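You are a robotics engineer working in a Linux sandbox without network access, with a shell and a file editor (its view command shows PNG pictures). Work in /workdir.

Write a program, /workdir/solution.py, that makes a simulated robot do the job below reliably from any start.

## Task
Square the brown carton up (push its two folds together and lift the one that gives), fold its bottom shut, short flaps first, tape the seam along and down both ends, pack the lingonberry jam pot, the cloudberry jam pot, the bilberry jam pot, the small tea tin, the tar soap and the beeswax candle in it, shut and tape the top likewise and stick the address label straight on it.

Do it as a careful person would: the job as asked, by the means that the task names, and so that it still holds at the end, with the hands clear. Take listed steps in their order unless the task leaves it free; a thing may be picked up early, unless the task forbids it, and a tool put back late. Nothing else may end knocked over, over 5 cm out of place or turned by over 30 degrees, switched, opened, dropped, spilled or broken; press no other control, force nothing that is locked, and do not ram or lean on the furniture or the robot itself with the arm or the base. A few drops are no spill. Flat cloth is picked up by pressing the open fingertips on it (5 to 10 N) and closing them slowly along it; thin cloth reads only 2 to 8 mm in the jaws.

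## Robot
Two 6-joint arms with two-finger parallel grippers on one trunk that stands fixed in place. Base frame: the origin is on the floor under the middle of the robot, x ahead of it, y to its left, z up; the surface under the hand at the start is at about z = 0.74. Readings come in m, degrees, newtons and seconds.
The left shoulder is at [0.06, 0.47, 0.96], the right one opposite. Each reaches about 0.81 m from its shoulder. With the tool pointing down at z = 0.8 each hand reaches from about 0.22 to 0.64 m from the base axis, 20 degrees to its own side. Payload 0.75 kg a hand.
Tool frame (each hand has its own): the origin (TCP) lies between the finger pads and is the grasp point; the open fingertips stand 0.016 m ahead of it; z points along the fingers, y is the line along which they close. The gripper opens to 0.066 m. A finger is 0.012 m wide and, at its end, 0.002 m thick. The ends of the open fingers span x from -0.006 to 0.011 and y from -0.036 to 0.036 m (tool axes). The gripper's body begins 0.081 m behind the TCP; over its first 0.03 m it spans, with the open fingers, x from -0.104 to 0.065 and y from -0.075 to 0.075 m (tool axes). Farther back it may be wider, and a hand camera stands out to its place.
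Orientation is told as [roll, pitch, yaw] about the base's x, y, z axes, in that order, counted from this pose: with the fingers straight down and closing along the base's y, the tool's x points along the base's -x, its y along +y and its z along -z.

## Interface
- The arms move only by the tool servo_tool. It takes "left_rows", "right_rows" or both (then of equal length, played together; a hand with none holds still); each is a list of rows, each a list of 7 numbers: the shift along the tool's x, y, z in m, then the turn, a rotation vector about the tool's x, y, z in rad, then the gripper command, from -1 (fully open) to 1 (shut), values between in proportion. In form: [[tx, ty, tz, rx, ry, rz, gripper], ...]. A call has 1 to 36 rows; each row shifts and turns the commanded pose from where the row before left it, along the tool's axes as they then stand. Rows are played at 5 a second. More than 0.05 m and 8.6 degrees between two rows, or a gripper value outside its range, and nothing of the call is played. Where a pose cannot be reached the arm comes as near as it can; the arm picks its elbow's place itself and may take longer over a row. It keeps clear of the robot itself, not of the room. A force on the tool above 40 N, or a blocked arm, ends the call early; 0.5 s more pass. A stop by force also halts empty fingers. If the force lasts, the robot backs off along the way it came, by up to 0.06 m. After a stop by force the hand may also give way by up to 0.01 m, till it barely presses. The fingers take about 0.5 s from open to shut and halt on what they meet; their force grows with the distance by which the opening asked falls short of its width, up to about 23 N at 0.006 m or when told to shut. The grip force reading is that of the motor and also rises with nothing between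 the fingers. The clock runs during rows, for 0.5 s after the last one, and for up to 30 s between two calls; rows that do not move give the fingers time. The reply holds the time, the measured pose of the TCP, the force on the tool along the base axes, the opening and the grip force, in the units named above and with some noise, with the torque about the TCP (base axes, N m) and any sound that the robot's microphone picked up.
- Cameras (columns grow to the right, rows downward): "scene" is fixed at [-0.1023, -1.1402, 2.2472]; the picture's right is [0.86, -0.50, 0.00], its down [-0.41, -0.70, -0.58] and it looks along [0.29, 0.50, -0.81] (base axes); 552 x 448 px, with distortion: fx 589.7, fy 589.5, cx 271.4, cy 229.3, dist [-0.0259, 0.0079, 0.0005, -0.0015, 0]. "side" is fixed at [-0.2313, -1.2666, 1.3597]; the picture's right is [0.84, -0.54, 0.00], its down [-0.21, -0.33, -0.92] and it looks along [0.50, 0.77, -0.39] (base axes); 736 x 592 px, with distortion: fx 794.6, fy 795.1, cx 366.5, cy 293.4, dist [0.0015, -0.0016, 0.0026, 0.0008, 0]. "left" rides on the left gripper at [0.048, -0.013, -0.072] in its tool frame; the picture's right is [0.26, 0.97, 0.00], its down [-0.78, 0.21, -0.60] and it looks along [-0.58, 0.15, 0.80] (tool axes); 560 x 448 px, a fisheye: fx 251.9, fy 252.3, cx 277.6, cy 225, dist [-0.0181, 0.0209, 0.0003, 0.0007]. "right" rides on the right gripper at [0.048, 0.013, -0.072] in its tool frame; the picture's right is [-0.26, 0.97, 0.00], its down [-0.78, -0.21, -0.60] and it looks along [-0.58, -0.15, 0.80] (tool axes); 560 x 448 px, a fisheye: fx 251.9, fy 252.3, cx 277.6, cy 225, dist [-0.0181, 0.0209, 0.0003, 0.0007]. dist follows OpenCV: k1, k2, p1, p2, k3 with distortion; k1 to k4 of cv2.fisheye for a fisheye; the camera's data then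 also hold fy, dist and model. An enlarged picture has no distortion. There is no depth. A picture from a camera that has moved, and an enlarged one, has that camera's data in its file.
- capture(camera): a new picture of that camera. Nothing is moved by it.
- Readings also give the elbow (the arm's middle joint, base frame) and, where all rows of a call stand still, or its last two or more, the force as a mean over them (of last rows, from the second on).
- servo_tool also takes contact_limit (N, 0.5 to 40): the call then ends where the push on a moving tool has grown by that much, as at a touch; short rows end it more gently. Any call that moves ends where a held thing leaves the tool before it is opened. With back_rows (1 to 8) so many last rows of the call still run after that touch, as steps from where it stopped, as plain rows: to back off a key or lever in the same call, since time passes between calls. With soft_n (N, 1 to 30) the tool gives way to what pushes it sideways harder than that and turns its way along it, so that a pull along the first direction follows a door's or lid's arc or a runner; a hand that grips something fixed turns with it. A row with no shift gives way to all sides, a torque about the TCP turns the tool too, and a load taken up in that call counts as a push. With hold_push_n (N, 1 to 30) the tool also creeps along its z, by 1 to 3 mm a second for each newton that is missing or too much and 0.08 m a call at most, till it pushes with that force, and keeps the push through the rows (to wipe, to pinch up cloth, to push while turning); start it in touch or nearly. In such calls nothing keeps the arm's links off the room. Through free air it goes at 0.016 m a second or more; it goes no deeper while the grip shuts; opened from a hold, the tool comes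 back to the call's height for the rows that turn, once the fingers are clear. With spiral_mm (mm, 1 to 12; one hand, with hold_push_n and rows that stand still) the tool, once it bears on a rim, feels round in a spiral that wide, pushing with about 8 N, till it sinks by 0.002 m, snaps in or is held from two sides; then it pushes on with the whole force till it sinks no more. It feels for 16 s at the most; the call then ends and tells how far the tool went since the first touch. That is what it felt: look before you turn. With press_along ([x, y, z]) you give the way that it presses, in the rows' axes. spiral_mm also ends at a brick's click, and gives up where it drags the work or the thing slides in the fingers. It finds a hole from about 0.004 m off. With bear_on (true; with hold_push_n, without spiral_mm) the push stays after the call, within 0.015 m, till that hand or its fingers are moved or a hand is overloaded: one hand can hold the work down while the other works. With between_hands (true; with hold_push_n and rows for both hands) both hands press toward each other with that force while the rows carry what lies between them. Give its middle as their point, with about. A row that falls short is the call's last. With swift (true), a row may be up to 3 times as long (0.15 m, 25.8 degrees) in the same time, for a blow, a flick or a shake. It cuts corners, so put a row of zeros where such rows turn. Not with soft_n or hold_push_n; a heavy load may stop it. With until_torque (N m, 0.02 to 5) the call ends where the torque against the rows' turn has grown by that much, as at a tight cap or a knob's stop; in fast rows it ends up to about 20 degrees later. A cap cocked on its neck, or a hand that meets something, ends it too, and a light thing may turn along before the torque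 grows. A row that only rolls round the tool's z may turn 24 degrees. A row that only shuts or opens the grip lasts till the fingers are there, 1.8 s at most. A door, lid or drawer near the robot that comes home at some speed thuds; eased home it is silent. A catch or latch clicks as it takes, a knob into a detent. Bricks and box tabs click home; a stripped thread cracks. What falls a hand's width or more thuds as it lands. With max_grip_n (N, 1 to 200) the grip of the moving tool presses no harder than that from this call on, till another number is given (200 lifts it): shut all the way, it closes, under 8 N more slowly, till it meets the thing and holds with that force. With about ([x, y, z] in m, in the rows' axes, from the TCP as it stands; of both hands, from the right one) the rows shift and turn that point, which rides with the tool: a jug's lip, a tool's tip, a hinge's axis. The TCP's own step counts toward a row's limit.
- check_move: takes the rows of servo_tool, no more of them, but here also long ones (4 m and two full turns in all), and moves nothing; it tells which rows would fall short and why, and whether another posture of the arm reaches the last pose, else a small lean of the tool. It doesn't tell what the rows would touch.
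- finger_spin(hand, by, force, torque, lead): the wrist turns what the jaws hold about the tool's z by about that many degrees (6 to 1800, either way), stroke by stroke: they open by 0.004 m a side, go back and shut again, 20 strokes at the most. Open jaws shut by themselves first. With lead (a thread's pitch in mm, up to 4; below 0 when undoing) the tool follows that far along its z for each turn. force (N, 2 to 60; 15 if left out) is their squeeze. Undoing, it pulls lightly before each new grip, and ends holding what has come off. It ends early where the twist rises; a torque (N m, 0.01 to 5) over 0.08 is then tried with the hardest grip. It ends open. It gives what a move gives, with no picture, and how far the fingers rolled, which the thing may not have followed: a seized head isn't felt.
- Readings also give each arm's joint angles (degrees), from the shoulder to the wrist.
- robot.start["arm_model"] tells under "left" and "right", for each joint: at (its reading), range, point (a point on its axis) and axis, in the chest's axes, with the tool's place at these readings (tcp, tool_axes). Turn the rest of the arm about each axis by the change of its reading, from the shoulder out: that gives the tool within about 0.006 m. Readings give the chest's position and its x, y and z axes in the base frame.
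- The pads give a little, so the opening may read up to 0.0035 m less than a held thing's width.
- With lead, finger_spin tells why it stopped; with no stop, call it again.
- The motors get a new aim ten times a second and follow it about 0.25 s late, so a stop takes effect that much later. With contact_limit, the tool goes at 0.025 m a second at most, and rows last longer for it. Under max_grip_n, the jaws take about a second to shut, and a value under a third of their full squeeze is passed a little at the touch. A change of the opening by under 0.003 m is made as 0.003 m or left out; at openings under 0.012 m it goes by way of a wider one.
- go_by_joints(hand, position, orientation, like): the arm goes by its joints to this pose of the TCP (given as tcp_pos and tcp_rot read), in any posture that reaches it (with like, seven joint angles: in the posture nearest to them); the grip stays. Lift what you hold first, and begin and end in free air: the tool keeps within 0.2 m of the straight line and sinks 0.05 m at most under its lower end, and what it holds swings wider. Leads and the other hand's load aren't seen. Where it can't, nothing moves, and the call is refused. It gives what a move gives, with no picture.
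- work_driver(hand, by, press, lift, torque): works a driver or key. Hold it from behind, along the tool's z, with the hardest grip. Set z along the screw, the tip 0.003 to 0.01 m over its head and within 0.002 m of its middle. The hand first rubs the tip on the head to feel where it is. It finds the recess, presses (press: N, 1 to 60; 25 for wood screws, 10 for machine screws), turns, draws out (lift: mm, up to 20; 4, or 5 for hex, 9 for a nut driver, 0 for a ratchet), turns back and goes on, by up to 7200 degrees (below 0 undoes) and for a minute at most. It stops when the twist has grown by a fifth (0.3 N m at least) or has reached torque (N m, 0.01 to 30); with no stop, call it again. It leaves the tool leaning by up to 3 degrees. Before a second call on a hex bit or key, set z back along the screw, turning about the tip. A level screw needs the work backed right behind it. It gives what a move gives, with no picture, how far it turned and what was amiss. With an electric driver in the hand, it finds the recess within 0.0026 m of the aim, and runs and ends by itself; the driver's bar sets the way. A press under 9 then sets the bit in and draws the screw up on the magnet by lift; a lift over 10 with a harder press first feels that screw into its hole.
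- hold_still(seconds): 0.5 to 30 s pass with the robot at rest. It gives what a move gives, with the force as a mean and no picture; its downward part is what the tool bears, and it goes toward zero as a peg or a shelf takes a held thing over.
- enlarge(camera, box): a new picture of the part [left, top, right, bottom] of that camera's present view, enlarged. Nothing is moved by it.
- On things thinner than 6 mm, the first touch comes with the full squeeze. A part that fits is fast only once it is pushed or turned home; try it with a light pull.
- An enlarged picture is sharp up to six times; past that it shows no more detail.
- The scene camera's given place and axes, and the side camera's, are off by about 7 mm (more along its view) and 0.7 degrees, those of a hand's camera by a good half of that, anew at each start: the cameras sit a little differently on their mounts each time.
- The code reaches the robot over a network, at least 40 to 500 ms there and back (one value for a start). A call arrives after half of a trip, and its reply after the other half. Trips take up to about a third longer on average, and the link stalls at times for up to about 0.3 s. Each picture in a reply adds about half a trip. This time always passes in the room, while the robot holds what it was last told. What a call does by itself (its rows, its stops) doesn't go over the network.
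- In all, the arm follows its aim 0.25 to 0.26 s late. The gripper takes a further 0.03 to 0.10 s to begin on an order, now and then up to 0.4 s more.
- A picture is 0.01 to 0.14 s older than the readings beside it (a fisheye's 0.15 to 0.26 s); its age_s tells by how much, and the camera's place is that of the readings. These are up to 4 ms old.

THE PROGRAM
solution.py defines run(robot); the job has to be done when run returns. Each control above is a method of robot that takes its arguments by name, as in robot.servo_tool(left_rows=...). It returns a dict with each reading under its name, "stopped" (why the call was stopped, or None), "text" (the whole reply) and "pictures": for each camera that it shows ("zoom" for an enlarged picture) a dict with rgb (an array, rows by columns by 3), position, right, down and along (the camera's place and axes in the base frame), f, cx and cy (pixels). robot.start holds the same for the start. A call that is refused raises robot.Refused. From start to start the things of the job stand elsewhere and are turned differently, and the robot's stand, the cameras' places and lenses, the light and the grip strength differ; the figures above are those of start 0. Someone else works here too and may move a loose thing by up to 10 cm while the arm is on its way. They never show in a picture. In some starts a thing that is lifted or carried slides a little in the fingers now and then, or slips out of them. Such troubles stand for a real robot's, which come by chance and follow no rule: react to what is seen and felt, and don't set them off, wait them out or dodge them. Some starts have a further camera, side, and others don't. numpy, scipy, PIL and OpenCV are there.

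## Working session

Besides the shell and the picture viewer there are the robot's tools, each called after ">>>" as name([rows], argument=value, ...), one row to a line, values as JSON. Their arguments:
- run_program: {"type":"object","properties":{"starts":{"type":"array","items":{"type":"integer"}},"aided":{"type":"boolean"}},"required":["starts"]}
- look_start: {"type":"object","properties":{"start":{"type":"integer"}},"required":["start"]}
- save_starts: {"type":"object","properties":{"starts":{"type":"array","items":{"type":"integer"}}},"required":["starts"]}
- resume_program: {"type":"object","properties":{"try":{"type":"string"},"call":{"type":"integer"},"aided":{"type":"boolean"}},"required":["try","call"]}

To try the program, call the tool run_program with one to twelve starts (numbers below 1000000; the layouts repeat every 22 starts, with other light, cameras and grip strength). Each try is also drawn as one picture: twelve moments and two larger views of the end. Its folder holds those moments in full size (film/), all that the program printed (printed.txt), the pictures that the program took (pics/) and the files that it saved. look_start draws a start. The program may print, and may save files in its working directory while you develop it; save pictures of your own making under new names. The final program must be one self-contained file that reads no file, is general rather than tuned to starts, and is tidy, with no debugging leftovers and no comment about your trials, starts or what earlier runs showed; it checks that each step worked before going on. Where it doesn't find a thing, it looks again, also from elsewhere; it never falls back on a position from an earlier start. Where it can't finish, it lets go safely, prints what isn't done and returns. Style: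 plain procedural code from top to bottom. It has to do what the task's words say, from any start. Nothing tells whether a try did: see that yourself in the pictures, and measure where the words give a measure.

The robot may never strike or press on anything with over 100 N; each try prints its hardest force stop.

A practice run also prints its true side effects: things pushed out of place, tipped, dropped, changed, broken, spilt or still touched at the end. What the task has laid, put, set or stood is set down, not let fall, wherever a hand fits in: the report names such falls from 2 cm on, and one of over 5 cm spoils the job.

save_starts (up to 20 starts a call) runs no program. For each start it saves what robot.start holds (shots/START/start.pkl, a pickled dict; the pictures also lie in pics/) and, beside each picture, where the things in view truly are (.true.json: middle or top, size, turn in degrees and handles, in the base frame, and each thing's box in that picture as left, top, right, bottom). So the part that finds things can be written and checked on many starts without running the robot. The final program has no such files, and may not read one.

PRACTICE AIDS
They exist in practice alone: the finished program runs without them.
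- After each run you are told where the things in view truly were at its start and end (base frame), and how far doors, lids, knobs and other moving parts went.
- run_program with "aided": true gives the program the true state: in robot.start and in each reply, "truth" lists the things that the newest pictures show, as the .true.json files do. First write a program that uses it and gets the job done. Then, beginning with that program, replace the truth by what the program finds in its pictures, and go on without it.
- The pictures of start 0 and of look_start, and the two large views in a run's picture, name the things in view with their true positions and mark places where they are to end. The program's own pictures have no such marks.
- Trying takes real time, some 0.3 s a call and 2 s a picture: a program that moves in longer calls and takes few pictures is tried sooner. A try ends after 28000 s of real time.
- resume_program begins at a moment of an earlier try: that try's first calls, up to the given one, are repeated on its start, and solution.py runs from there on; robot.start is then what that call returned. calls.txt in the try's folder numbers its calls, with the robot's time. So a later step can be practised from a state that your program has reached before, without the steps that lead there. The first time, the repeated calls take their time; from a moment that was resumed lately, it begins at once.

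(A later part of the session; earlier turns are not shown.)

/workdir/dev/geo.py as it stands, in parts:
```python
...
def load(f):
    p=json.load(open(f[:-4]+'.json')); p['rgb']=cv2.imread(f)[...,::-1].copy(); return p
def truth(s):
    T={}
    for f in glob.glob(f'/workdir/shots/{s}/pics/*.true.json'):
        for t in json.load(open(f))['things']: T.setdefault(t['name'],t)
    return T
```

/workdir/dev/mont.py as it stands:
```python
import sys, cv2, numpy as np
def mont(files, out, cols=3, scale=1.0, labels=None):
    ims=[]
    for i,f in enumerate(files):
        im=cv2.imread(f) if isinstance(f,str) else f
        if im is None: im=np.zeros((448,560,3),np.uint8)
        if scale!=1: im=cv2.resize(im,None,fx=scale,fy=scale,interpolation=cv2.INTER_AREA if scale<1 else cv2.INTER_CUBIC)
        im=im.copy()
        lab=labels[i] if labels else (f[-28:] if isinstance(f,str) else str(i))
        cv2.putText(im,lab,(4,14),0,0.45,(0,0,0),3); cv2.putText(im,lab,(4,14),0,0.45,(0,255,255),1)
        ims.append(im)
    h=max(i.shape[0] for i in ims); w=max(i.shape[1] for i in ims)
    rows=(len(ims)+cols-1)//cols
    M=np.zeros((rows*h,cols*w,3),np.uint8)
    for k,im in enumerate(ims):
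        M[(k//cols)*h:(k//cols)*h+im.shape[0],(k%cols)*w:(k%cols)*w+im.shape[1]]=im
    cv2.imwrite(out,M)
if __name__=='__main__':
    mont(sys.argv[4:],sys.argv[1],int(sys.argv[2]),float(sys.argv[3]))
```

View /workdir/v/a.png

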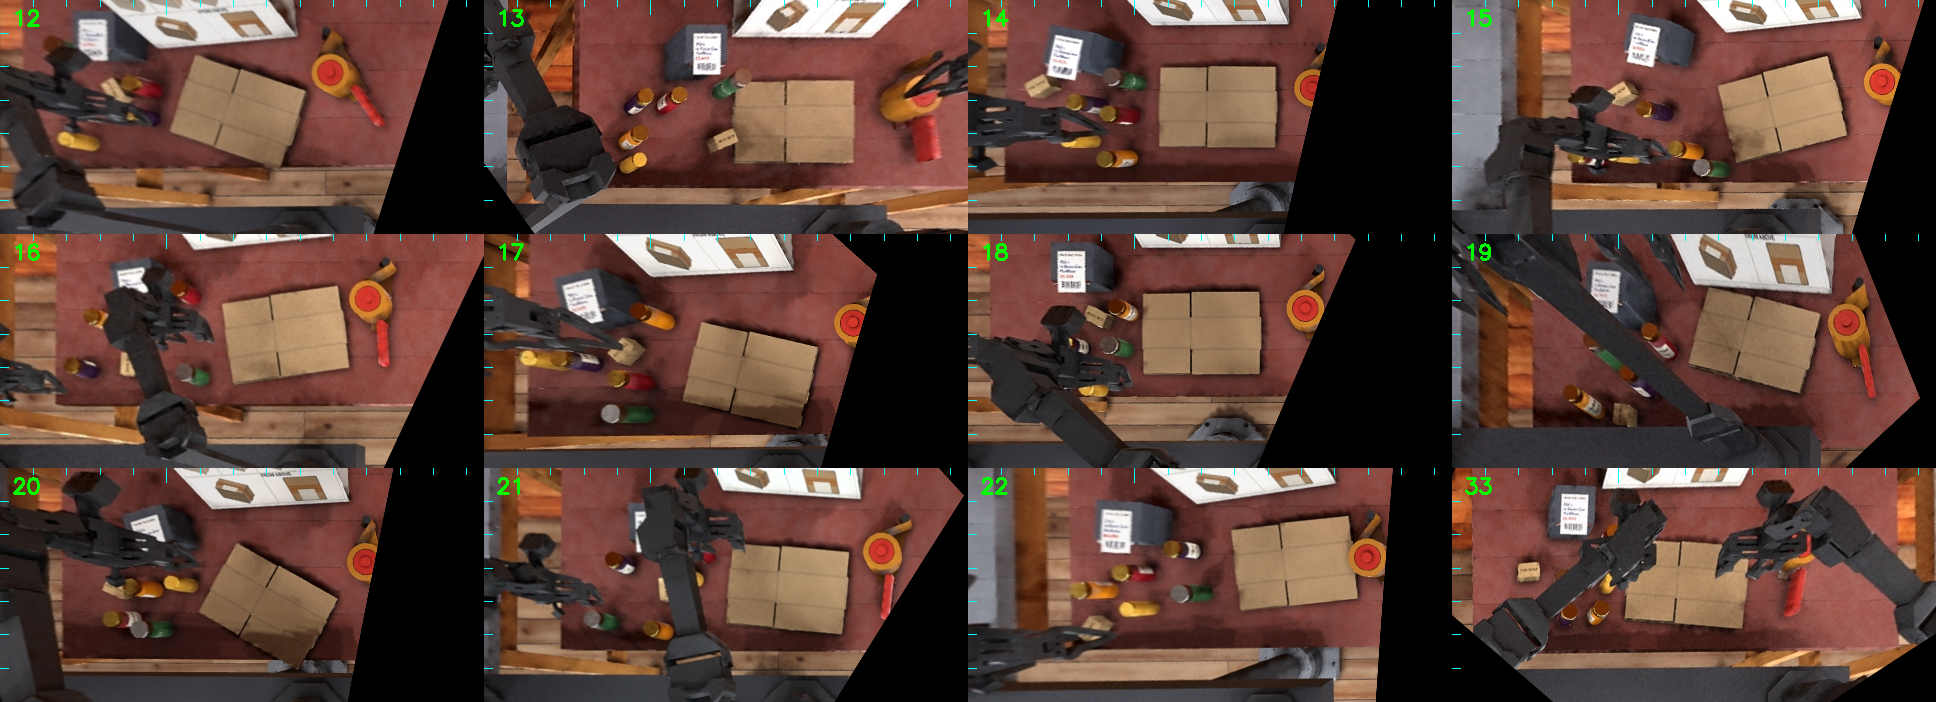

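```bash
cd /workdir; python3 - <<'E'
import sys; sys.path.insert(0,'dev'); import geo,json,numpy as np
for s in range(22):
    T=geo.truth(s); 
    if s+22<40:
        T2=geo.truth(s+22)
        for k,v in T2.items(): T.setdefault(k,v)
    c=T.get('brown carton'); L=T.get('address label'); g=T.get('red tape gun')
    print(s,'F',c and (c['centre'][:2],c['yaw']),'lab',L and (L['centre'][:2],L['yaw']),'gun',g and (g['centre'][:2],g['yaw']),' '.join('%s(%.2f,%.2f)'%(k[:2],*T[k]['centre'][:2]) for k in T if any(w in k for w in('pot','tin','soap','candle'))))
E
ls shots/0 shots/0/pics; cat shots/0/pics/000_scene.true.json | head -c 600; python3 -c "
import pickle;d=pickle.load(open('/workdir/shots/0/start.pkl','rb'));print(d.keys());print(d['text'][:1500]); print({k:v for k,v in d['pictures']['right'].items() if k!='rgb'})"
```

```text
0 F ([0.508, -0.404], -84.0) lab ([0.599, -0.046], -94.0) gun None li(0.49,-0.04) cl(0.44,0.08) bi(0.55,-0.18) sm(0.43,-0.20) ta(0.33,0.11) be(0.39,-0.05)
1 F ([0.45, -0.275], -90.0) lab ([0.605, -0.02], -90.0) gun None li(0.50,-0.12) cl(0.36,0.16) bi(0.49,0.05) sm(0.41,-0.10) ta(0.36,0.08) be(0.44,-0.01)
2 F ([0.341, -0.328], -5.0) lab ([0.51, -0.022], -89.0) gun ([0.414, -0.603], 14.0) li(0.54,-0.13) cl(0.34,-0.11) bi(0.38,-0.03) sm(0.30,0.04) ta(0.40,0.16) be(0.41,0.08)
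3 F ([0.45, -0.275], -90.0) lab ([0.605, -0.02], -90.0) gun None li(0.49,0.16) cl(0.37,-0.00) bi(0.46,-0.09) sm(0.30,-0.12) ta(0.61,-0.18) be(0.29,0.02)
4 F ([0.429, -0.24], -86.0) lab ([0.545, 0.032], -110.0) gun None li(0.43,0.05) cl(0.34,0.16) bi(0.48,0.16) sm(0.45,0.28) ta(0.31,0.09) be(0.41,-0.06)
5 F ([0.456, -0.353], -82.0) lab ([0.544, -0.024], -70.0) gun None li(0.46,-0.16) cl(0.56,-0.17) bi(0.24,-0.09) sm(0.36,-0.08) ta(0.44,-0.06) be(0.27,-0.01)
6 F ([0.454, -0.194], -81.0) lab ([0.601, 0.139], -101.0) gun None li(0.52,0.02) cl(0.66,0.25) bi(0.45,0.33) sm(0.49,0.25) ta(0.50,0.16) be(0.32,0.10)
7 F ([0.394, -0.416], -92.0) lab ([0.582, -0.068], -108.0) gun None li(0.47,-0.20) cl(0.60,-0.28) bi(0.45,0.09) sm(0.27,-0.02) ta(0.35,-0.15) be(0.36,-0.01)
8 F None lab ([0.605, -0.02], -90.0) gun None li(0.51,0.07) cl(0.49,-0.12) bi(0.36,0.18) sm(0.51,-0.03) ta(0.38,0.00) be(0.40,-0.10)
9 F ([0.448, -0.206], -69.0) lab ([0.643, 0.073], -79.0) gun None li(0.61,-0.05) cl(0.40,0.09) bi(0.52,0.24) sm(0.42,0.28) ta(0.40,-0.02) be(0.32,0.12)
10 F ([0.468, -0.327], -92.0) lab ([0.618, -0.112], -84.0) gun None li(0.44,-0.06) cl(0.51,-0.13) bi(0.44,0.07) sm(0.35,-0.03) ta(0.35,-0.13) be(0.35,0.09)
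11 F ([0.463, -0.125], -96.0) lab ([0.625, 0.159], -93.0) gun None li(0.58,0.04) cl(0.36,0.08) bi(0.35,0.17) sm(0.45,0.18) ta(0.49,0.28) be(0.45,0.04)
12 F None lab ([0.655, 0.13], -90.0) gun None li(0.54,0.05) cl(0.53,0.29) bi(0.45,0.05) sm(0.65,0.26) ta(0.53,0.14) be(0.38,0.24)
13 F ([0.45, -0.375], -90.0) lab ([0.605, -0.12], -90.0) gun None li(0.50,-0.06) cl(0.39,0.06) bi(0.49,0.04) sm(0.55,-0.23) ta(0.39,-0.23) be(0.32,0.06)
14 F ([0.492, -0.179], -90.0) lab ([0.616, 0.113], -100.0) gun None li(0.46,0.01) cl(0.34,0.02) bi(0.50,0.10) sm(0.57,-0.00) ta(0.55,0.27) be(0.39,0.13)
15 F ([0.46, -0.398], -76.0) lab ([0.65, -0.12], -102.0) gun None li(0.34,0.10) cl(0.35,-0.20) bi(0.47,-0.10) sm(0.30,-0.28) ta(0.53,0.02) be(0.34,-0.00)
16 F ([0.506, -0.279], -82.0) lab ([0.626, 0.045], -81.0) gun None li(0.64,-0.07) cl(0.55,0.18) bi(0.41,0.24) sm(0.39,-0.10) ta(0.43,0.11) be(0.51,0.08)
17 F ([0.408, -0.238], -103.0) lab ([0.565, 0.067], -75.0) gun None li(0.37,-0.00) cl(0.55,-0.06) bi(0.42,0.15) sm(0.27,0.01) ta(0.46,0.04) be(0.43,0.24)
18 F None lab ([0.655, 0.13], -90.0) gun None li(0.42,0.29) cl(0.56,0.02) bi(0.46,0.16) sm(0.45,0.03) ta(0.55,0.11) be(0.33,0.11)
19 F None lab ([0.573, -0.021], -95.0) gun None li(0.48,-0.13) cl(0.30,0.09) bi(0.36,-0.07) sm(0.45,0.03) ta(0.27,-0.00) be(0.58,0.10)
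20 F ([0.413, -0.228], -119.0) lab ([0.558, -0.015], -73.0) gun None li(0.33,0.11) cl(0.42,0.06) bi(0.55,0.12) sm(0.30,0.03) ta(0.43,0.15) be(0.44,-0.05)
21 F ([0.453, -0.323], -95.0) lab ([0.588, -0.028], -88.0) gun None li(0.55,-0.15) cl(0.31,-0.02) bi(0.51,0.09) sm(0.34,0.14) ta(0.44,-0.04) be(0.47,-0.12)
shots/0:
pics
start.pkl

shots/0/pics:
000_left.json
000_left.png
000_left.true.json
000_right.json
000_right.png
000_right.true.json
000_scene.json
000_scene.png
000_scene.true.json
000_side.json
000_side.png
000_side.true.json
{"time_s": 0.0, "things": [{"name": "lingonberry jam pot", "centre": [0.489, -0.037, 0.771], "size": [0.048, 0.048, 0.063], "yaw": 61.0, "tilt": 0, "foot_top_z": [0.74, 0.803], "box": [251, 173, 265, 194]}, {"name": "brown carton inside", "top": [0.466, -0.408, 0.818], "size": [0.198, 0.138], "yaw": -84.0}, {"name": "cloudberry jam pot", "centre": [0.441, 0.077, 0.771], "size": [0.048, 0.048, 0.063], "yaw": 95.0, "tilt": 0, "foot_top_z": [0.74, 0.803], "box": [221, 156, 237, 179]}, {"name": "bilberry jam pot", "centre": [0.554, -0.177, 0.771], "size": [0.048, 0.048, 0.063], "yaw": 4.0, "tilt":dict_keys(['stopped', 'text', 't', 'left_tcp_pos', 'left_tcp_rot', 'left_force', 'left_ft_torque', 'left_finger_gap', 'left_gripper_force', 'left_joint angles', 'left_elbow', 'right_tcp_pos', 'right_tcp_rot', 'right_force', 'right_ft_torque', 'right_finger_gap', 'right_gripper_force', 'right_joint angles', 'right_elbow', 'chest position', 'chest axes', 'pictures', 'arm_model'])
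t: 0.0
left_tcp_pos: [0.2865, -0.0206, 0.9631]
left_tcp_rot: [1.0, 0.6, -0.3]
left_force: [-0.7, 0.4, -0.5]
left_ft_torque: [0.0, 0.01, 0.01]
left_finger_gap: 0.066
left_gripper_force: 0.2
left_joint angles: [65.2, 41.9, 0.0, 44.3, 0.2, 94.9, 64.8]
left_elbow: [0.1631, 0.2478, 1.1432]
right_tcp_pos: [0.4032, -0.4109, 1.0127]
right_tcp_rot: [-0.1, 0.8, 0.0]
right_force: [0.8, -0.3, -0.5]
right_ft_torque: [0.0, -0.03, 0.02]
right_finger_gap: 0.066
right_gripper_force: 0.1
right_joint angles: [9.8, -0.8, 0.0, 100.1, 0.1, 81.5, 9.7]
right_elbow: [0.1139, -0.4608, 1.261]
chest position: [-0.0001, -0.0001, 0.9598]
chest axes: [[1.0, -0.0004, 0.0], [0.0004, 1.0, 0.0], [0.0, 0.0, 1.0]]
{'position': array([ 0.3565, -0.3984,  1.0857]), 'right': array([ 0.2564,  0.9666, -0.005 ]), 'down': array([ 0.7833, -0.2047,  0.587 ]), 'along': array([ 0.5663, -0.1544, -0.8095]), 'f': 251.9, 'cx': 277.6, 'cy': 225.0, 'fy': 252.3, 'dist': array([-0.0181,  0.0209,  0.0003,  0.0007]), 'model': 'fisheye', 'age_s': 0.228}
```

View /workdir/runs/069_start11/film.png

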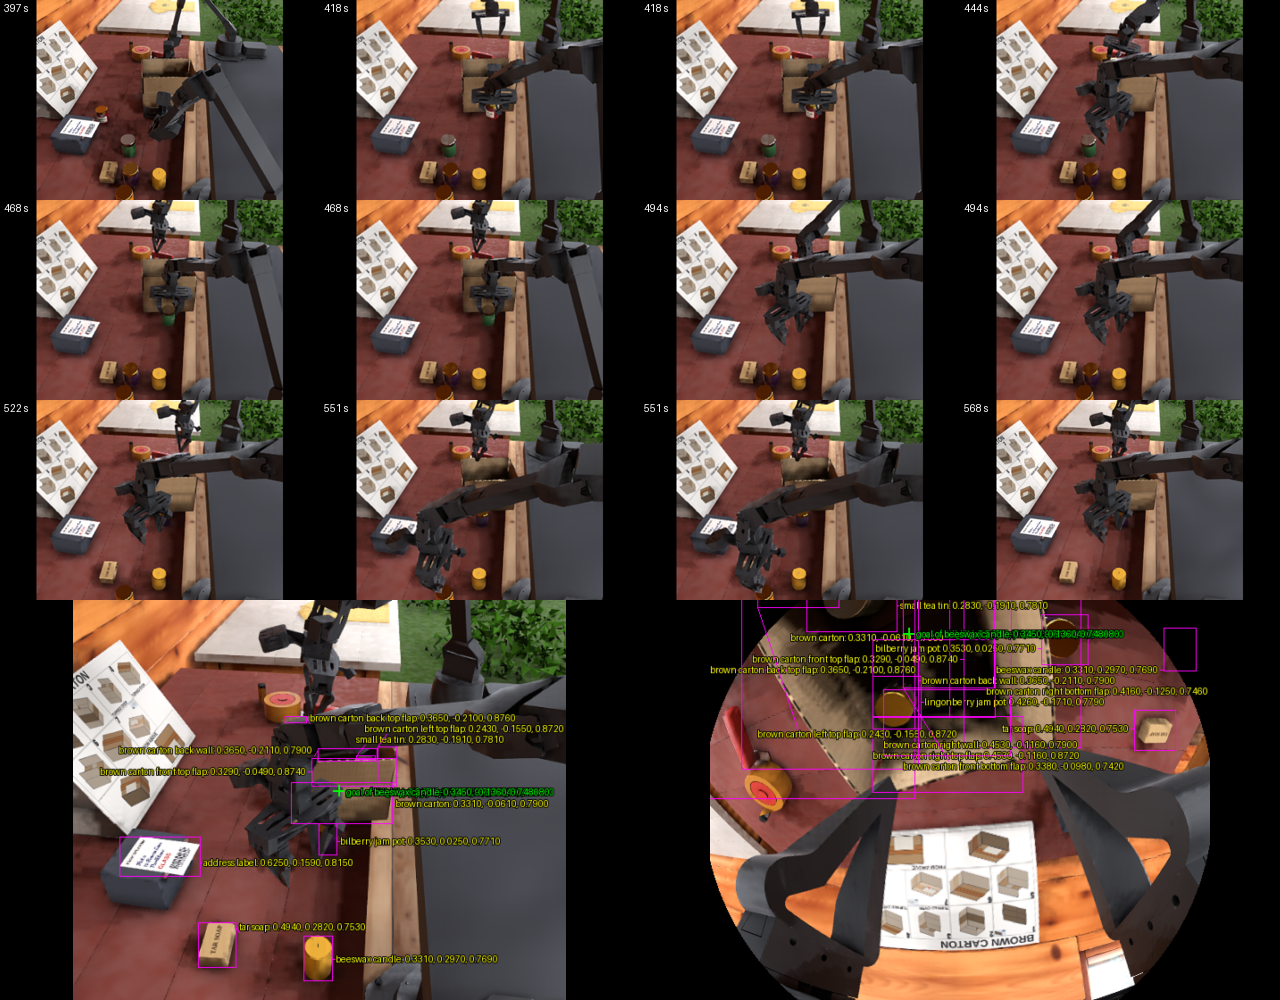

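```bash
cd /workdir; ls runs/052*/p*.png; python3 dev/mont.py v/a.png 4 0.85 $(ls runs/052*/p*.png | tail -4); python3 - <<'E'
import pickle,numpy as np
for s in range(0,40):
    d=pickle.load(open(f'/workdir/shots/{s}/start.pkl','rb')); p=d['pictures']['scene']; P=p['position']-np.array([0.45,-0.2,0.74])
    print(s,np.round(p['position'],2),'az %.0f el %.0f d %.2f f %.0f'%(np.degrees(np.arctan2(P[1],P[0])),np.degrees(np.arcsin(P[2]/np.linalg.norm(P))),np.linalg.norm(P),p['f']),p['rgb'].shape[:2],d['pictures']['right']['rgb'].shape[:2],round(d['pictures']['right']['f']),end=' | ' if s%2==0 else '\n')
E
```

```text
runs/052_start11/p140_side.png
runs/052_start11/p141_scene.png
runs/052_start11/p145_side.png
runs/052_start11/p146_scene.png
runs/052_start11/p148_side.png
runs/052_start11/p149_scene.png
runs/052_start11/p153_side.png
runs/052_start11/p154_scene.png
runs/052_start11/p155_right.png
runs/052_start11/p156_left.png
0 [-0.1  -1.14  2.25] az -120 el 54 d 1.86 f 590 (448, 552) (448, 560) 252 | 1 [ 0.17 -0.92  1.41] az -111 el 41 d 1.02 f 501 (448, 552) (448, 560) 252
2 [-0.    0.68  1.77] az 117 el 46 d 1.43 f 590 (448, 552) (448, 560) 252 | 3 [ 0.12 -0.88  1.4 ] az -116 el 41 d 1.01 f 495 (448, 552) (448, 560) 252
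4 [ 0.25 -0.62  1.62] az -116 el 62 d 1.00 f 388 (448, 552) (448, 560) 252 | 5 [-0.25  0.28  1.37] az 146 el 37 d 1.05 f 590 (448, 552) (448, 560) 252
6 [ 0.02 -0.66  1.96] az -133 el 63 d 1.38 f 554 (448, 552) (448, 560) 252 | 7 [0.03 0.4  1.93] az 125 el 59 d 1.39 f 590 (448, 552) (448, 560) 252
8 [ 0.17 -0.91  1.48] az -111 el 44 d 1.06 f 462 (448, 552) (448, 560) 252 | 9 [ 0.26 -0.95  1.88] az -104 el 56 d 1.37 f 558 (448, 552) (448, 560) 252
10 [ 0.15 -0.96  1.41] az -112 el 40 d 1.05 f 468 (448, 552) (448, 560) 252 | 11 [0.29 0.71 1.39] az 100 el 35 d 1.13 f 514 (448, 552) (448, 560) 252
12 [ 0.09 -1.32  1.86] az -108 el 43 d 1.62 f 590 (448, 552) (448, 560) 252 | 13 [-0.04  0.69  1.66] az 119 el 42 d 1.37 f 490 (448, 552) (448, 560) 252
14 [ 0.36 -0.79  1.44] az -98 el 49 d 0.92 f 441 (448, 552) (448, 560) 252 | 15 [ 0.18 -1.25  1.78] az -104 el 44 d 1.50 f 552 (448, 552) (448, 560) 252
16 [ 0.   -1.18  2.16] az -114 el 53 d 1.78 f 590 (448, 552) (448, 560) 252 | 17 [ 0.24 -0.85  1.37] az -108 el 43 d 0.93 f 452 (448, 552) (448, 560) 252
18 [ 0.27 -0.6   1.61] az -114 el 63 d 0.98 f 444 (448, 552) (448, 560) 252 | 19 [-0.43 -0.98  1.57] az -138 el 35 d 1.44 f 590 (448, 552) (448, 560) 252
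20 [ 0.32 -0.85  1.5 ] az -101 el 49 d 1.01 f 435 (448, 552) (448, 560) 252 | 21 [ 0.1  -0.88  1.92] az -117 el 57 d 1.41 f 566 (448, 552) (448, 560) 252
22 [ 0.43 -0.99  1.48] az -91 el 43 d 1.09 f 428 (448, 552) (448, 560) 252 | 23 [ 0.07 -1.1   1.73] az -113 el 45 d 1.39 f 590 (448, 552) (448, 560) 252
24 [-0.33 -1.02  2.13] az -134 el 51 d 1.79 f 590 (448, 552) (448, 560) 252 | 25 [ 0.24 -0.84  1.51] az -108 el 49 d 1.03 f 424 (448, 552) (448, 560) 252
26 [ 0.08 -1.05  1.64] az -113 el 44 d 1.30 f 586 (448, 552) (448, 560) 252 | 27 [ 0.04 -1.03  1.4 ] az -116 el 36 d 1.14 f 537 (448, 552) (448, 560) 252
28 [ 0.15 -0.66  1.56] az -123 el 56 d 0.99 f 397 (448, 552) (448, 560) 252 | 29 [ 0.05 -0.98  1.38] az -117 el 36 d 1.09 f 436 (448, 552) (448, 560) 252
30 [-0.19 -0.63  2.08] az -146 el 60 d 1.54 f 590 (448, 552) (448, 560) 252 | 31 [ 0.35 -0.78  1.56] az -100 el 54 d 1.01 f 409 (448, 552) (448, 560) 252
32 [ 0.   -0.8   1.51] az -127 el 46 d 1.07 f 462 (448, 552) (448, 560) 252 | 33 [-0.12  0.47  1.91] az 130 el 53 d 1.46 f 590 (448, 552) (448, 560) 252
34 [ 0.18 -0.62  1.52] az -123 el 57 d 0.92 f 465 (448, 552) (448, 560) 252 | 35 [ 0.07 -1.14  1.77] az -112 el 45 d 1.45 f 590 (448, 552) (448, 560) 252
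36 [ 0.27 -0.56  1.64] az -116 el 66 d 0.99 f 420 (448, 552) (448, 560) 252 | 37 [ 0.24 -0.94  1.6 ] az -106 el 48 d 1.15 f 430 (448, 552) (448, 560) 252
38 [-0.08  0.57  1.68] az 124 el 45 d 1.33 f 590 (448, 552) (448, 560) 252 | 39 [ 0.13 -0.78  1.41] az -118 el 45 d 0.95 f 412 (448, 552) (448, 560) 252
```

View /workdir/v/a.png

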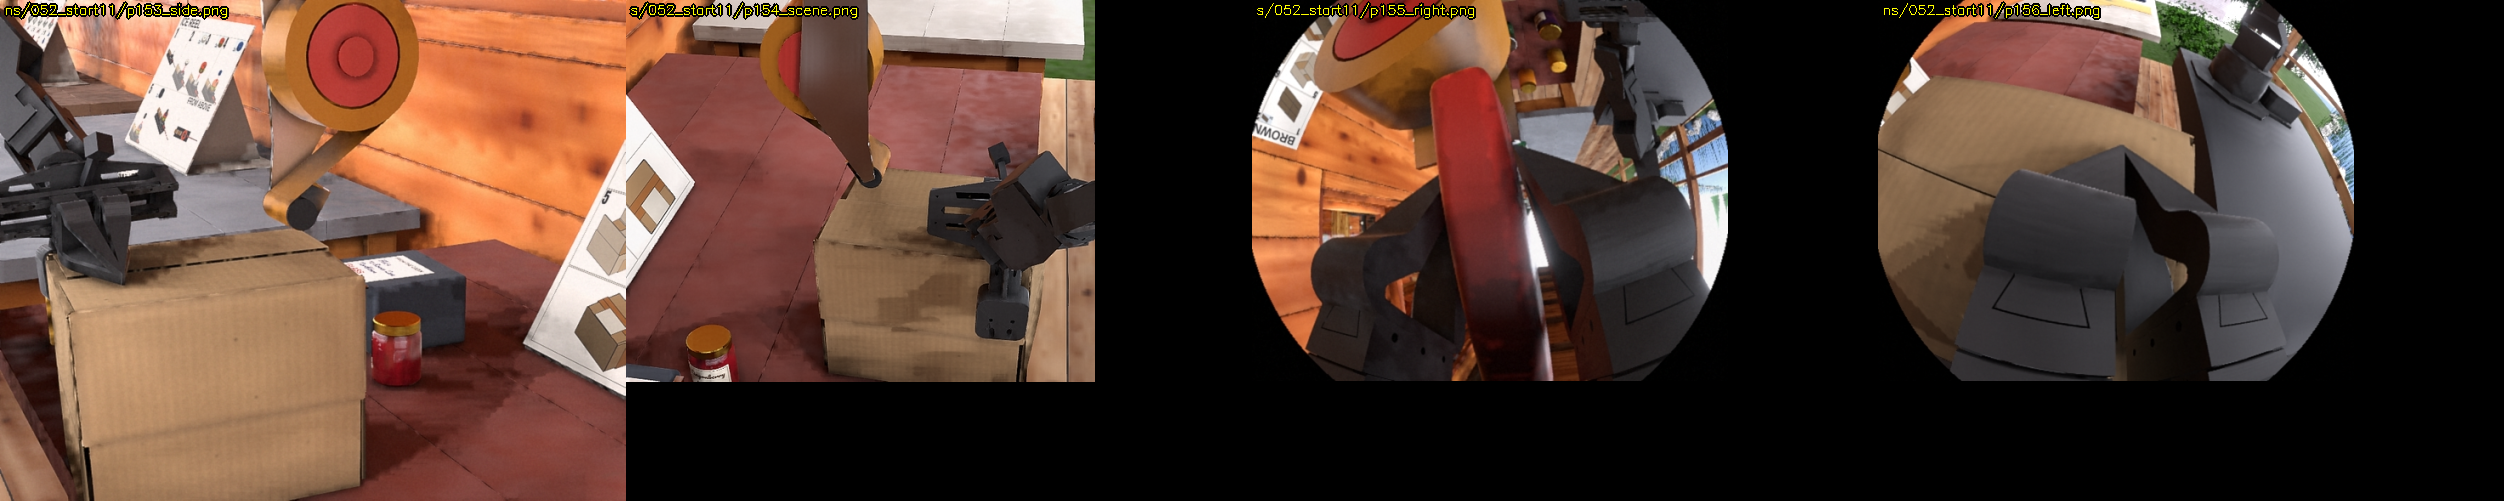

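```bash
cd /workdir; python3 - <<'E'
import cv2,numpy as np
ims=[]
for h in ('left','right'):
    A=np.array([cv2.imread(f'shots/{s}/pics/000_{h}.png') for s in range(40)]).astype(np.float32)
    m=np.median(A,0); ims.append(np.hstack([A[0],A[7],np.clip(m*1.5,0,255)]))
cv2.imwrite('v/a.png',np.vstack(ims).astype(np.uint8))
E
```

```text
(no output)
```

View /workdir/v/a.png

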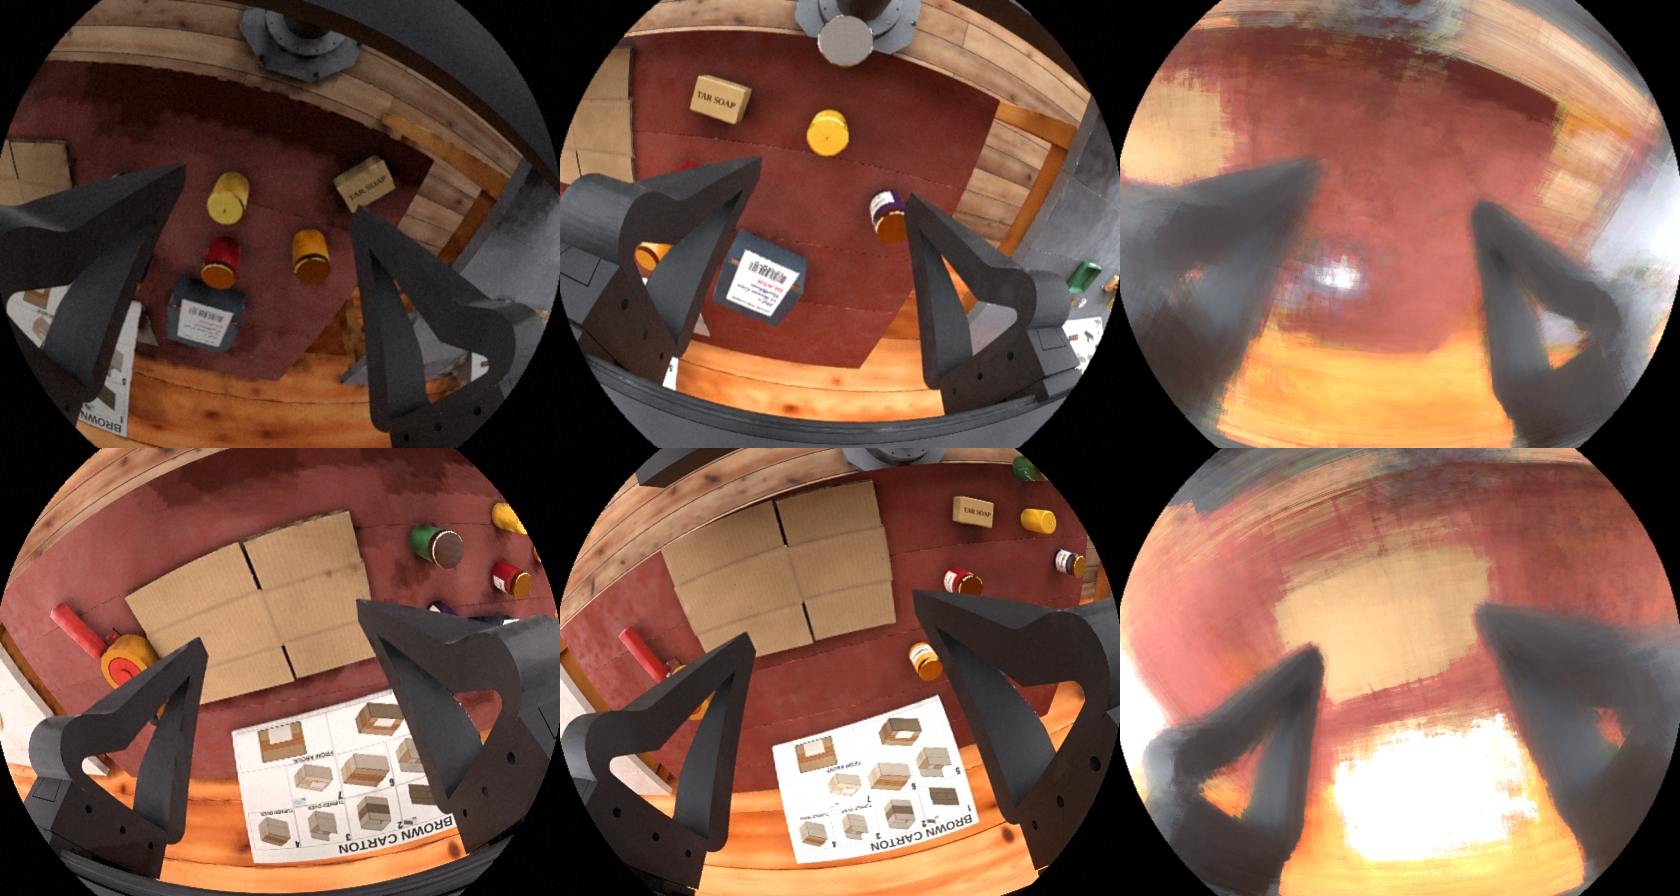

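```bash
cd /workdir; for r in 007 008 009 010; do echo "#### $r"; sed -n '/^def run/,$p' runs/${r}*/solution.py; cut -c1-170 runs/${r}*/printed.txt | head -24; done; echo; cut -c1-200 runs/018*/printed.txt
```

```text
#### 007
def run(robot):
    begin(robot)
    for h in HANDS: print(ik(h,*read(h)),S['r'][h+'_joint angles'])
    O,ex,ey=carton(); T=dict(S['T'])
    pickplace('left',T['beeswax candle']['centre'],(0.33,0.30),down(-47,10,-47))
    pickplace('left',T['cloudberry jam pot']['centre'],(0.42,0.37),down(0,0))
    A=O-0.107*ex; C=O+0.257*ex
    az=np.degrees(np.arctan2(ex[1],ex[0]))
    RL=down(az,35,az); RR=down(az+180,15,az+180)
    tip=lambda P,R: P-0.016*R[:,2]
    pl=tip(A-0.02*ex+0.006*Z,RL); pr=tip(C+0.025*ex+0.003*Z,RR)
    print(ik('left',pl,RL),ik('right',pr,RR))
    move(left=[(pl+0.12*Z,RL,-1.),(pl+0.025*Z,)],right=[(pr+0.12*Z,RR,-1.),(pr+0.025*Z,)])
    for k in range(6):
        move(left=(pl+(0.015-0.005*k)*Z,),right=(pr+(0.015-0.005*k)*Z,),hold=2)
    snap(O+0.08*ex,0.45)
    angles()
(np.float64(0.495), array([-50,   5,  82,   0,  94, -50])) [50.0, 5.4, 0.0, 81.6, 0.0, 93.9, 49.8]
(np.float64(0.506), array([52, 17, 78,  0, 86, 52])) [52.1, 17.1, 0.0, 77.9, 0.0, 85.8, 51.8]
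[3] l p [0.452 0.042 0.785] e [ 2 -3  7] [-0.2 -0.3  0.1] F [ 2 -3  4] gap 0.066 j [48 51 63  0 56  1]
[4] l p [0.45  0.044 0.782] e [ 0 -1  4] [0.1 0.1 0.1] F [-3  3  3] gap 0.0415 j [48 51 64  0 56  1]
[6] l p [0.33  0.299 0.787] e [ 3 -5  5] [-0.7 -0.5 -0. ] F [ 3 -1  4] gap 0.0415 j [ 30  13 135   9  22 -24]
[11] l p [0.361 0.078 0.786] e [ 3 -3  6] [-0.4 -0.5 -0. ] F [ 1 -2  4] gap 0.066 j [53 41 82  0 56 53]
[12] l p [0.36  0.077 0.784] e [ 2 -3  5] [-0.4 -0.5 -0.1] F [-1  1  3] gap 0.0477 j [53 41 82  0 56 53]
[14] l p [0.421 0.37  0.787] e [ 2 -4  4] [-0.7 -0.4 -0.1] F [3 0 3] gap 0.0477 j [ 15  23 115   1  41  14]
(np.float64(0.552), array([-39,  59,  60, -40,  48,  81])) (np.float64(0.368), array([   1,   28,  116,   26,   36, -104]))
[17] l p [0.48  0.01  0.791] e [ 3 -1  6] [ 0.1 -0.3  0.1] F [ 2 -2  4] gap 0.0657 j [ 39  55  60  38  51 -78]
[17] r p [ 0.436 -0.407  0.788] e [3 3 4] [ 0.8 -0.4  0. ] F [1 0 4] gap 0.066 j [   2   24  116   25   40 -102]
[18] l p [0.479 0.01  0.779] e [2 0 5] [ 0.2 -0.3  0.1] F [1 0 3] gap 0.0657 j [ 39  57  60  39  50 -79]
[18] r p [ 0.436 -0.407  0.777] e [3 3 3] [ 0.8 -0.5  0.1] F [ 2 -1  4] gap 0.066 j [   2   26  116   26   39 -103]
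[19] l p [0.479 0.01  0.774] e [ 2 -1  5] [-0.  -0.3  0. ] F [0 0 3] gap 0.0657 j [ 39  57  60  39  49 -80]
[19] r p [ 0.435 -0.406  0.772] e [2 3 4] [ 0.8 -0.4  0. ] F [ 2 -1  4] gap 0.066 j [   2   26  116   26   38 -103]
[20] l p [0.478 0.01  0.768] e [1 0 4] [ 0.1 -0.2  0. ] F [-3  3  4] gap 0.0657 j [ 39  58  60  39  49 -80]
[20] r p [ 0.436 -0.407  0.767] e [2 3 4] [ 0.8 -0.4  0. ] F [1 0 4] gap 0.066 j [   2   27  116   26   37 -104]
[21] l p [0.479 0.01  0.767] e [1 0 8] [-0.2 -0.1  0.1] F [-12  12  12] gap 0.0648 j [ 39  58  60  40  49 -80]
[21] r p [ 0.435 -0.406  0.762] e [2 3 3] [ 0.9 -0.3  0. ] F [ 0 -1  4] gap 0.066 j [   2   28  116   27   37 -104]
[22] l p [0.48  0.01  0.767] e [ 3 -1 13] [-0.6 -0.3  0.2] F [-14  13  16] gap 0.0654 j [ 39  58  60  40  49 -81]
[22] r p [ 0.435 -0.406  0.758] e [2 3 5] [ 0.9 -0.4 -0.1] F [-1 -2  8] gap 0.0657 j [   2   28  116   27   36 -105]
[23] l p [0.482 0.009 0.767] e [ 5 -1 18] [-0.8 -0.2  0.5] F [-16  16  20] gap 0.0657 j [ 38  58  59  40  49 -81]
[23] r p [ 0.436 -0.406  0.757] e [3 3 9] [ 0.9 -0.7 -0.2] F [-7 -3 19] gap 0.0645 j [   1   29  116   28   36 -105]
    {'right wall': 2.0, 'left wall': 2.0, 'right bottom flap': -0.0, 'back wall': 178.0, 'right top flap': -0.0, 'left bottom flap': 0.0, 'left top flap': 0.0} {'brown ca
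#### 008
def run(robot):
    begin(robot)
    O,ex,ey=carton()
    pl=S['left'][0].copy(); pl[2]=0.765; pr=S['right'][0].copy(); pr[2]=0.757
    move(left=(pl,),right=(pr,))
    pl=pl+0.012*ex
    for k in range(5):
        pr=pr-0.008*ex
        move(left=(pl,),right=(pr,),v=0.04)
    snap(O+0.08*ex,0.35); angles()
    for a in (8,16,30):
        q=pr+0.15*(np.cos(np.radians(a))-1)*ex+0.15*np.sin(np.radians(a))*Z
        move(left=(pl,),right=(q,),v=0.04)
    snap(O+0.08*ex,0.35); angles()
[26] l p [0.482 0.009 0.767] e [ 5 -1  2] [-0.5 -0.3  0.5] F [-1  1  5] gap 0.0654 j [ 39  58  59  40  49 -80]
[26] r p [ 0.435 -0.406  0.758] e [2 3 1] [ 0.9 -0.5 -0. ] F [-1 -1  6] gap 0.0654 j [   2   28  116   28   36 -105]
[27] l p [0.483 0.005 0.767] e [7 6 2] [ 0.1 -0.2  1. ] F [-13  12   6] gap 0.0657 j [ 39  59  57  38  49 -78]
[27] r p [ 0.435 -0.405  0.758] e [ 1 -4  1] [ 0.8 -0.1 -1.1] F [ 0 -4  5] gap 0.066 j [   2   28  116   27   36 -104]
[28] l p [0.483 0.004 0.767] e [7 5 2] [ 0.1 -0.3  1. ] F [-12  12   6] gap 0.0657 j [ 39  59  57  38  50 -78]
[28] r p [ 0.436 -0.404  0.759] e [  1 -11   2] [ 0.7  0.2 -2.5] F [-4 -6  6] gap 0.0657 j [   2   28  116   27   36 -102]
[29] l p [0.483 0.003 0.768] e [7 5 2] [ 0.1 -0.3  0.9] F [-12  11   6] gap 0.0657 j [ 39  59  57  38  50 -78]
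[29] r p [ 0.433 -0.384  0.759] e [-2  2  2] [0.7 0.1 0.2] F [-7 -2  4] gap 0.066 j [   5   28  116   27   36 -101]
[30] l p [0.483 0.003 0.768] e [7 5 2] [ 0.1 -0.3  0.9] F [-10   9   6] gap 0.0657 j [ 39  59  57  38  50 -78]
[30] r p [ 0.434 -0.376  0.759] e [-3  2  2] [0.7 0.2 0.1] F [-6 -2  3] gap 0.066 j [   6   29  116   27   36 -100]
[31] l p [0.483 0.003 0.768] e [7 5 2] [ 0.1 -0.3  0.9] F [-9 10  5] gap 0.0657 j [ 39  59  57  38  50 -78]
[31] r p [ 0.436 -0.372  0.759] e [-2 -3  2] [ 0.7  0.2 -0.2] F [-8 -3  4] gap 0.066 j [  7  29 115  27  36 -99]
    {'right wall': 2.0, 'left wall': 2.0, 'back wall': 178.0, 'right bottom flap': -0.0, 'right top flap': -0.0, 'left bottom flap': 0.0, 'left top flap': 0.0} {'brown ca
[34] l p [0.483 0.003 0.768] e [7 5 2] [ 0.1 -0.3  0.9] F [-8  9  5] gap 0.0657 j [ 39  59  57  38  50 -78]
[34] r p [ 0.433 -0.371  0.771] e [-4 -3 -7] [ 0.4  1.2 -0.9] F [ 1 -2 -8] gap 0.066 j [  7  27 115  25  38 -96]
[35] l p [0.484 0.004 0.768] e [8 5 2] [ 0.1 -0.3  1. ] F [-8  9  6] gap 0.0657 j [ 39  59  56  38  50 -78]
[35] r p [ 0.434 -0.369  0.789] e [-4 -5 -9] [ 0.4  1.4 -0.9] F [ 0 -2 -7] gap 0.066 j [  7  24 115  23  41 -93]
[36] l p [0.488 0.007 0.767] e [12  9  2] [ 0.1 -0.3  1.5] F [-7 10  5] gap 0.0657 j [ 39  59  56  38  50 -78]
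[36] r p [ 0.437 -0.36   0.823] e [ -2 -11  -9] [ 0.   1.3 -1.1] F [-1 -5 -7] gap 0.066 j [  9  20 113  21  46 -88]
    {'left wall': 2.0, 'right wall': 2.0, 'back wall': 178.0, 'left bottom flap': 0.0, 'right bottom flap': -0.0, 'left top flap': 0.0, 'right top flap': -0.0} {'brown ca
#### 009
def run(robot):
    begin(robot)
    ex=turn(Z,-97)@X
    pl=S['left'][0].copy(); pr=S['right'][0].copy()
    for k in range(6):
        pr=pr-0.006*ex; pl=pl+0.003*ex
        move(left=(pl,),right=(pr,),v=0.04,hold=2)
        snap(vec(0.46,-0.2,0.76),0.35,['side']); angles()
[39] l p [0.491 0.008 0.767] e [16 13  2] [ 0.3 -0.3  1.7] F [-12  15   7] gap 0.0657 j [ 38  60  56  38  50 -77]
[39] r p [ 0.438 -0.358  0.825] e [ -2 -14  -7] [-0.1  1.1 -0.9] F [-1 -7 -5] gap 0.066 j [  9  20 112  20  46 -88]
    {'left wall': 2.0, 'right wall': 2.0, 'back wall': 178.0, 'left top flap': 0.0, 'right bottom flap': -0.0, 'left bottom flap': 0.0, 'right top flap': -0.0} {'brown ca
[41] l p [0.495 0.01  0.768] e [20 17  3] [ 0.4 -0.5  1.9] F [-11  16   8] gap 0.0657 j [ 38  60  55  37  50 -77]
[41] r p [ 0.44  -0.356  0.826] e [  0 -18  -6] [-0.3  0.8 -0.8] F [-3 -9 -3] gap 0.066 j [ 10  20 112  20  46 -87]
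    {'left wall': 2.0, 'right wall': 2.0, 'left top flap': 0.0, 'back wall': 178.0, 'right bottom flap': -0.0, 'right top flap': -0.0, 'left bottom flap': 0.0} {'brown ca
[43] l p [0.498 0.011 0.768] e [24 21  3] [ 0.5 -0.8  2. ] F [-13  19   8] gap 0.0654 j [ 38  60  54  37  50 -76]
[43] r p [ 0.443 -0.354  0.828] e [  2 -22  -4] [-0.5  0.3 -0.6] F [ -6 -12  -1] gap 0.066 j [ 10  20 111  20  46 -87]
    {'left wall': 2.0, 'right wall': 2.0, 'left top flap': 0.0, 'back wall': 178.0, 'right bottom flap': -0.0, 'right top flap': -0.0, 'left bottom flap': 0.0} {'brown ca
[45] l p [0.502 0.012 0.768] e [28 25  3] [ 0.6 -1.2  2. ] F [-12  20   9] gap 0.0654 j [ 38  61  53  36  51 -76]
[45] r p [ 0.445 -0.352  0.829] e [  3 -26  -3] [-0.6 -0.  -0.6] F [ -7 -13   2] gap 0.066 j [ 10  20 111  19  46 -86]
    {'left wall': 2.0, 'right wall': 2.0, 'left top flap': 0.0, 'back wall': 178.0, 'right bottom flap': -0.0, 'right top flap': -0.0, 'left bottom flap': 0.0} {'brown ca
[47] l p [0.504 0.012 0.768] e [30 28  3] [ 0.7 -1.5  2. ] F [-13  21   9] gap 0.0654 j [ 38  61  53  36  51 -76]
[47] r p [ 0.449 -0.352  0.832] e [  6 -32   0] [-0.7 -0.4 -1.3] F [ -9 -16   3] gap 0.066 j [ 10  20 110  19  46 -85]
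    {'left wall': 2.0, 'right wall': 2.0, 'left top flap': 0.0, 'back wall': 178.0, 'right top flap': -0.0, 'right bottom flap': -0.0, 'left bottom flap': 0.0} {'brown ca
[49] l p [0.508 0.012 0.768] e [34 32  3] [ 0.7 -1.3  2.7] F [-12  22  10] gap 0.0657 j [ 37  62  52  36  51 -75]
[49] r p [ 0.448 -0.34   0.831] e [  4 -26  -1] [-0.6 -0.1 -1.2] F [ -9 -17   5] gap 0.066 j [ 12  21 110  19  46 -84]
    {'left wall': 30.2, 'right wall': 30.2, 'left top flap': 0.0, 'back wall': 149.8, 'right bottom flap': 0.0, 'right top flap': -0.0, 'left bottom flap': -0.0} {'brown 
#### 010
def run(robot):
    begin(robot)
    O,ex,ey=carton(); az=np.degrees(np.arctan2(ex[1],ex[0]))
    B=O+0.105*ex+0.003*Z
    pr=read('right')[0]; d=pr-B; print('rel',d@ex,d@ey,d[2])
    def arc(a): a=np.radians(a); return B+0.15*(np.cos(a)*ex+np.sin(a)*Z)+0.016*ex+0.008*Z+(d@ey)*ey
    pl=read('left')[0]-0.002*Z
    move(left=(pl,),right=(arc(36),),v=0.05)
    move(right=[(arc(a),) for a in (45,55,65)],v=0.06,hold=3); snap(O+0.07*Z,0.4,['side']); angles()
    move(right=[(arc(a)+0.02*ex,) for a in (60,50,40,30)],v=0.06,hold=5); snap(O+0.07*Z,0.4,['side']); angles()
    call('hold_still',seconds=10); snap(O+0.07*Z,0.4,['side']); angles()
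rel 0.13726102922873468 -0.0031943257557983462 0.08840000000000003
[51] l p [0.508 0.012 0.767] e [0 0 1] [ 0.3 -0.3 -0.2] F [-17  13   6] gap 0.0654 j [ 37  64  48  36  55 -77]
[51] r p [ 0.445 -0.342  0.833] e [-2 -2 -6] [ 0.1  0.8 -0.6] F [ 0 -2 -3] gap 0.066 j [ 11  21 110  20  48 -85]
[52] r p [ 0.456 -0.295  0.882] e [  3 -13  -5] [-0.1  0.8 -1.6] F [-1 -5 -3] gap 0.066 j [ 18  18 102  17  55 -74]
    {'left wall': 54.8, 'right wall': 54.8, 'left top flap': 0.1, 'back wall': 125.2, 'right top flap': -0.0, 'left bottom flap': -0.0, 'right bottom flap': 0.0} {'brown 
[54] r p [ 0.447 -0.364  0.83 ] e [2 4 4] [ 0.8 -0.5  0.3] F [1 0 4] gap 0.066 j [  8  20 111  21  46 -91]
    {'left wall': 15.7, 'right wall': 15.7, 'left top flap': 0.1, 'back wall': 164.3, 'left bottom flap': 0.0, 'right bottom flap': -0.0, 'right top flap': -0.1} {'brown 
    {'left wall': 15.7, 'right wall': 15.7, 'left top flap': 0.1, 'back wall': 164.3, 'left bottom flap': 0.0, 'right bottom flap': -0.0, 'right top flap': -0.1} {'brown 

(np.float64(0.389), array([  6,  19, 111,  -2,  50, -78]))
(np.float64(0.497), array([ 35,  33,  81, -28,  92, -45]))
(np.float64(0.544), array([ 42,  45,  64, -26, 100, -42]))
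(np.float64(0.551), array([ 43,  50,  60, -17,  89, -40]))
[69] r p [ 0.439 -0.456  0.828] e [1 2 3] [ 0.9 -0.4  0.1] F [ 1 -1  5] gap 0.066 j [  2  19 113   0  48 -84]
[70] r p [ 0.448 -0.326  0.9  ] e [ 0 -3  4] [0.5 0.4 0.3] F [-9 -8  5] gap 0.066 j [ 32  28  86 -25  86 -48]
[70] l p [ 0.453 -0.08   0.769] e [19 10  6] [0.  0.2 2.3] F [-6 12  8] gap 0.0657 j [ 45  66  48  51  44 -79]
110.9 {'left wall': 83.2, 'right wall': 83.2, 'back wall': 96.8} [0.457, -0.203, 0.742] -93.0 0
[72] r p [ 0.45  -0.3    0.901] e [ 1  0 16] [ 0.5 -0.   1.1] F [-9 -5 21] gap 0.066 j [ 36  34  80 -28  92 -46]
[72] l p [ 0.454 -0.08   0.769] e [19 10  6] [0.  0.3 2.3] F [-6 11  8] gap 0.0657 j [ 45  66  48  50  44 -79]
112.3 {'left wall': 93.0, 'right wall': 93.0, 'back wall': 87.0} [0.457, -0.203, 0.742] -93.0 0
[74] l p [0.444 0.059 0.811] e [ -1  -1 -12] [0.7 0.8 0.2] F [11 -8 -6] gap 0.0657 j [  34   43   86   61   46 -104]
115.0 {'right wall': 93.2, 'back wall': 86.8, 'left wall': 93.2} [0.457, -0.203, 0.742] -93.0 0
[76] r p [ 0.451 -0.237  0.874] e [-2  5  5] [ 0.6 -0.4  0.9] F [-9 -7  3] gap 0.066 j [ 42  44  66 -26  97 -42]
117.1 {'right wall': 125.3, 'back wall': 54.7, 'left wall': 125.3} [0.455, -0.217, 0.742] -94.0 0
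  !! ['stops so far: 1, the hardest at 45 N', 'stopped in row 14 (right hand): the force on the tool passed its limit at 45 N (the readings are from after the stop); the commanded pose is now the meas
[78] r p [ 0.478 -0.209  0.86 ] e [0 0 0] [0. 0. 0.] F [ 0 -8 40] gap 0.066 j [ 40  46  61 -20  90 -44]
120.4 {'right wall': 134.5, 'back wall': 45.5, 'left wall': 134.5} [0.464, -0.207, 0.742] -94.0 0
  !! ['stops so far: 1, the hardest at 45 N']
[80] r p [ 0.44  -0.41   0.913] e [-1  2 -6] [0.  0.2 0. ] F [10  3  0] gap 0.066 j [ 16  14 102 -15  70 -64]
127.4 {'right wall': 86.9, 'left wall': 86.9, 'back wall': 93.1} [0.443, -0.217, 0.742] -94.0 0
```

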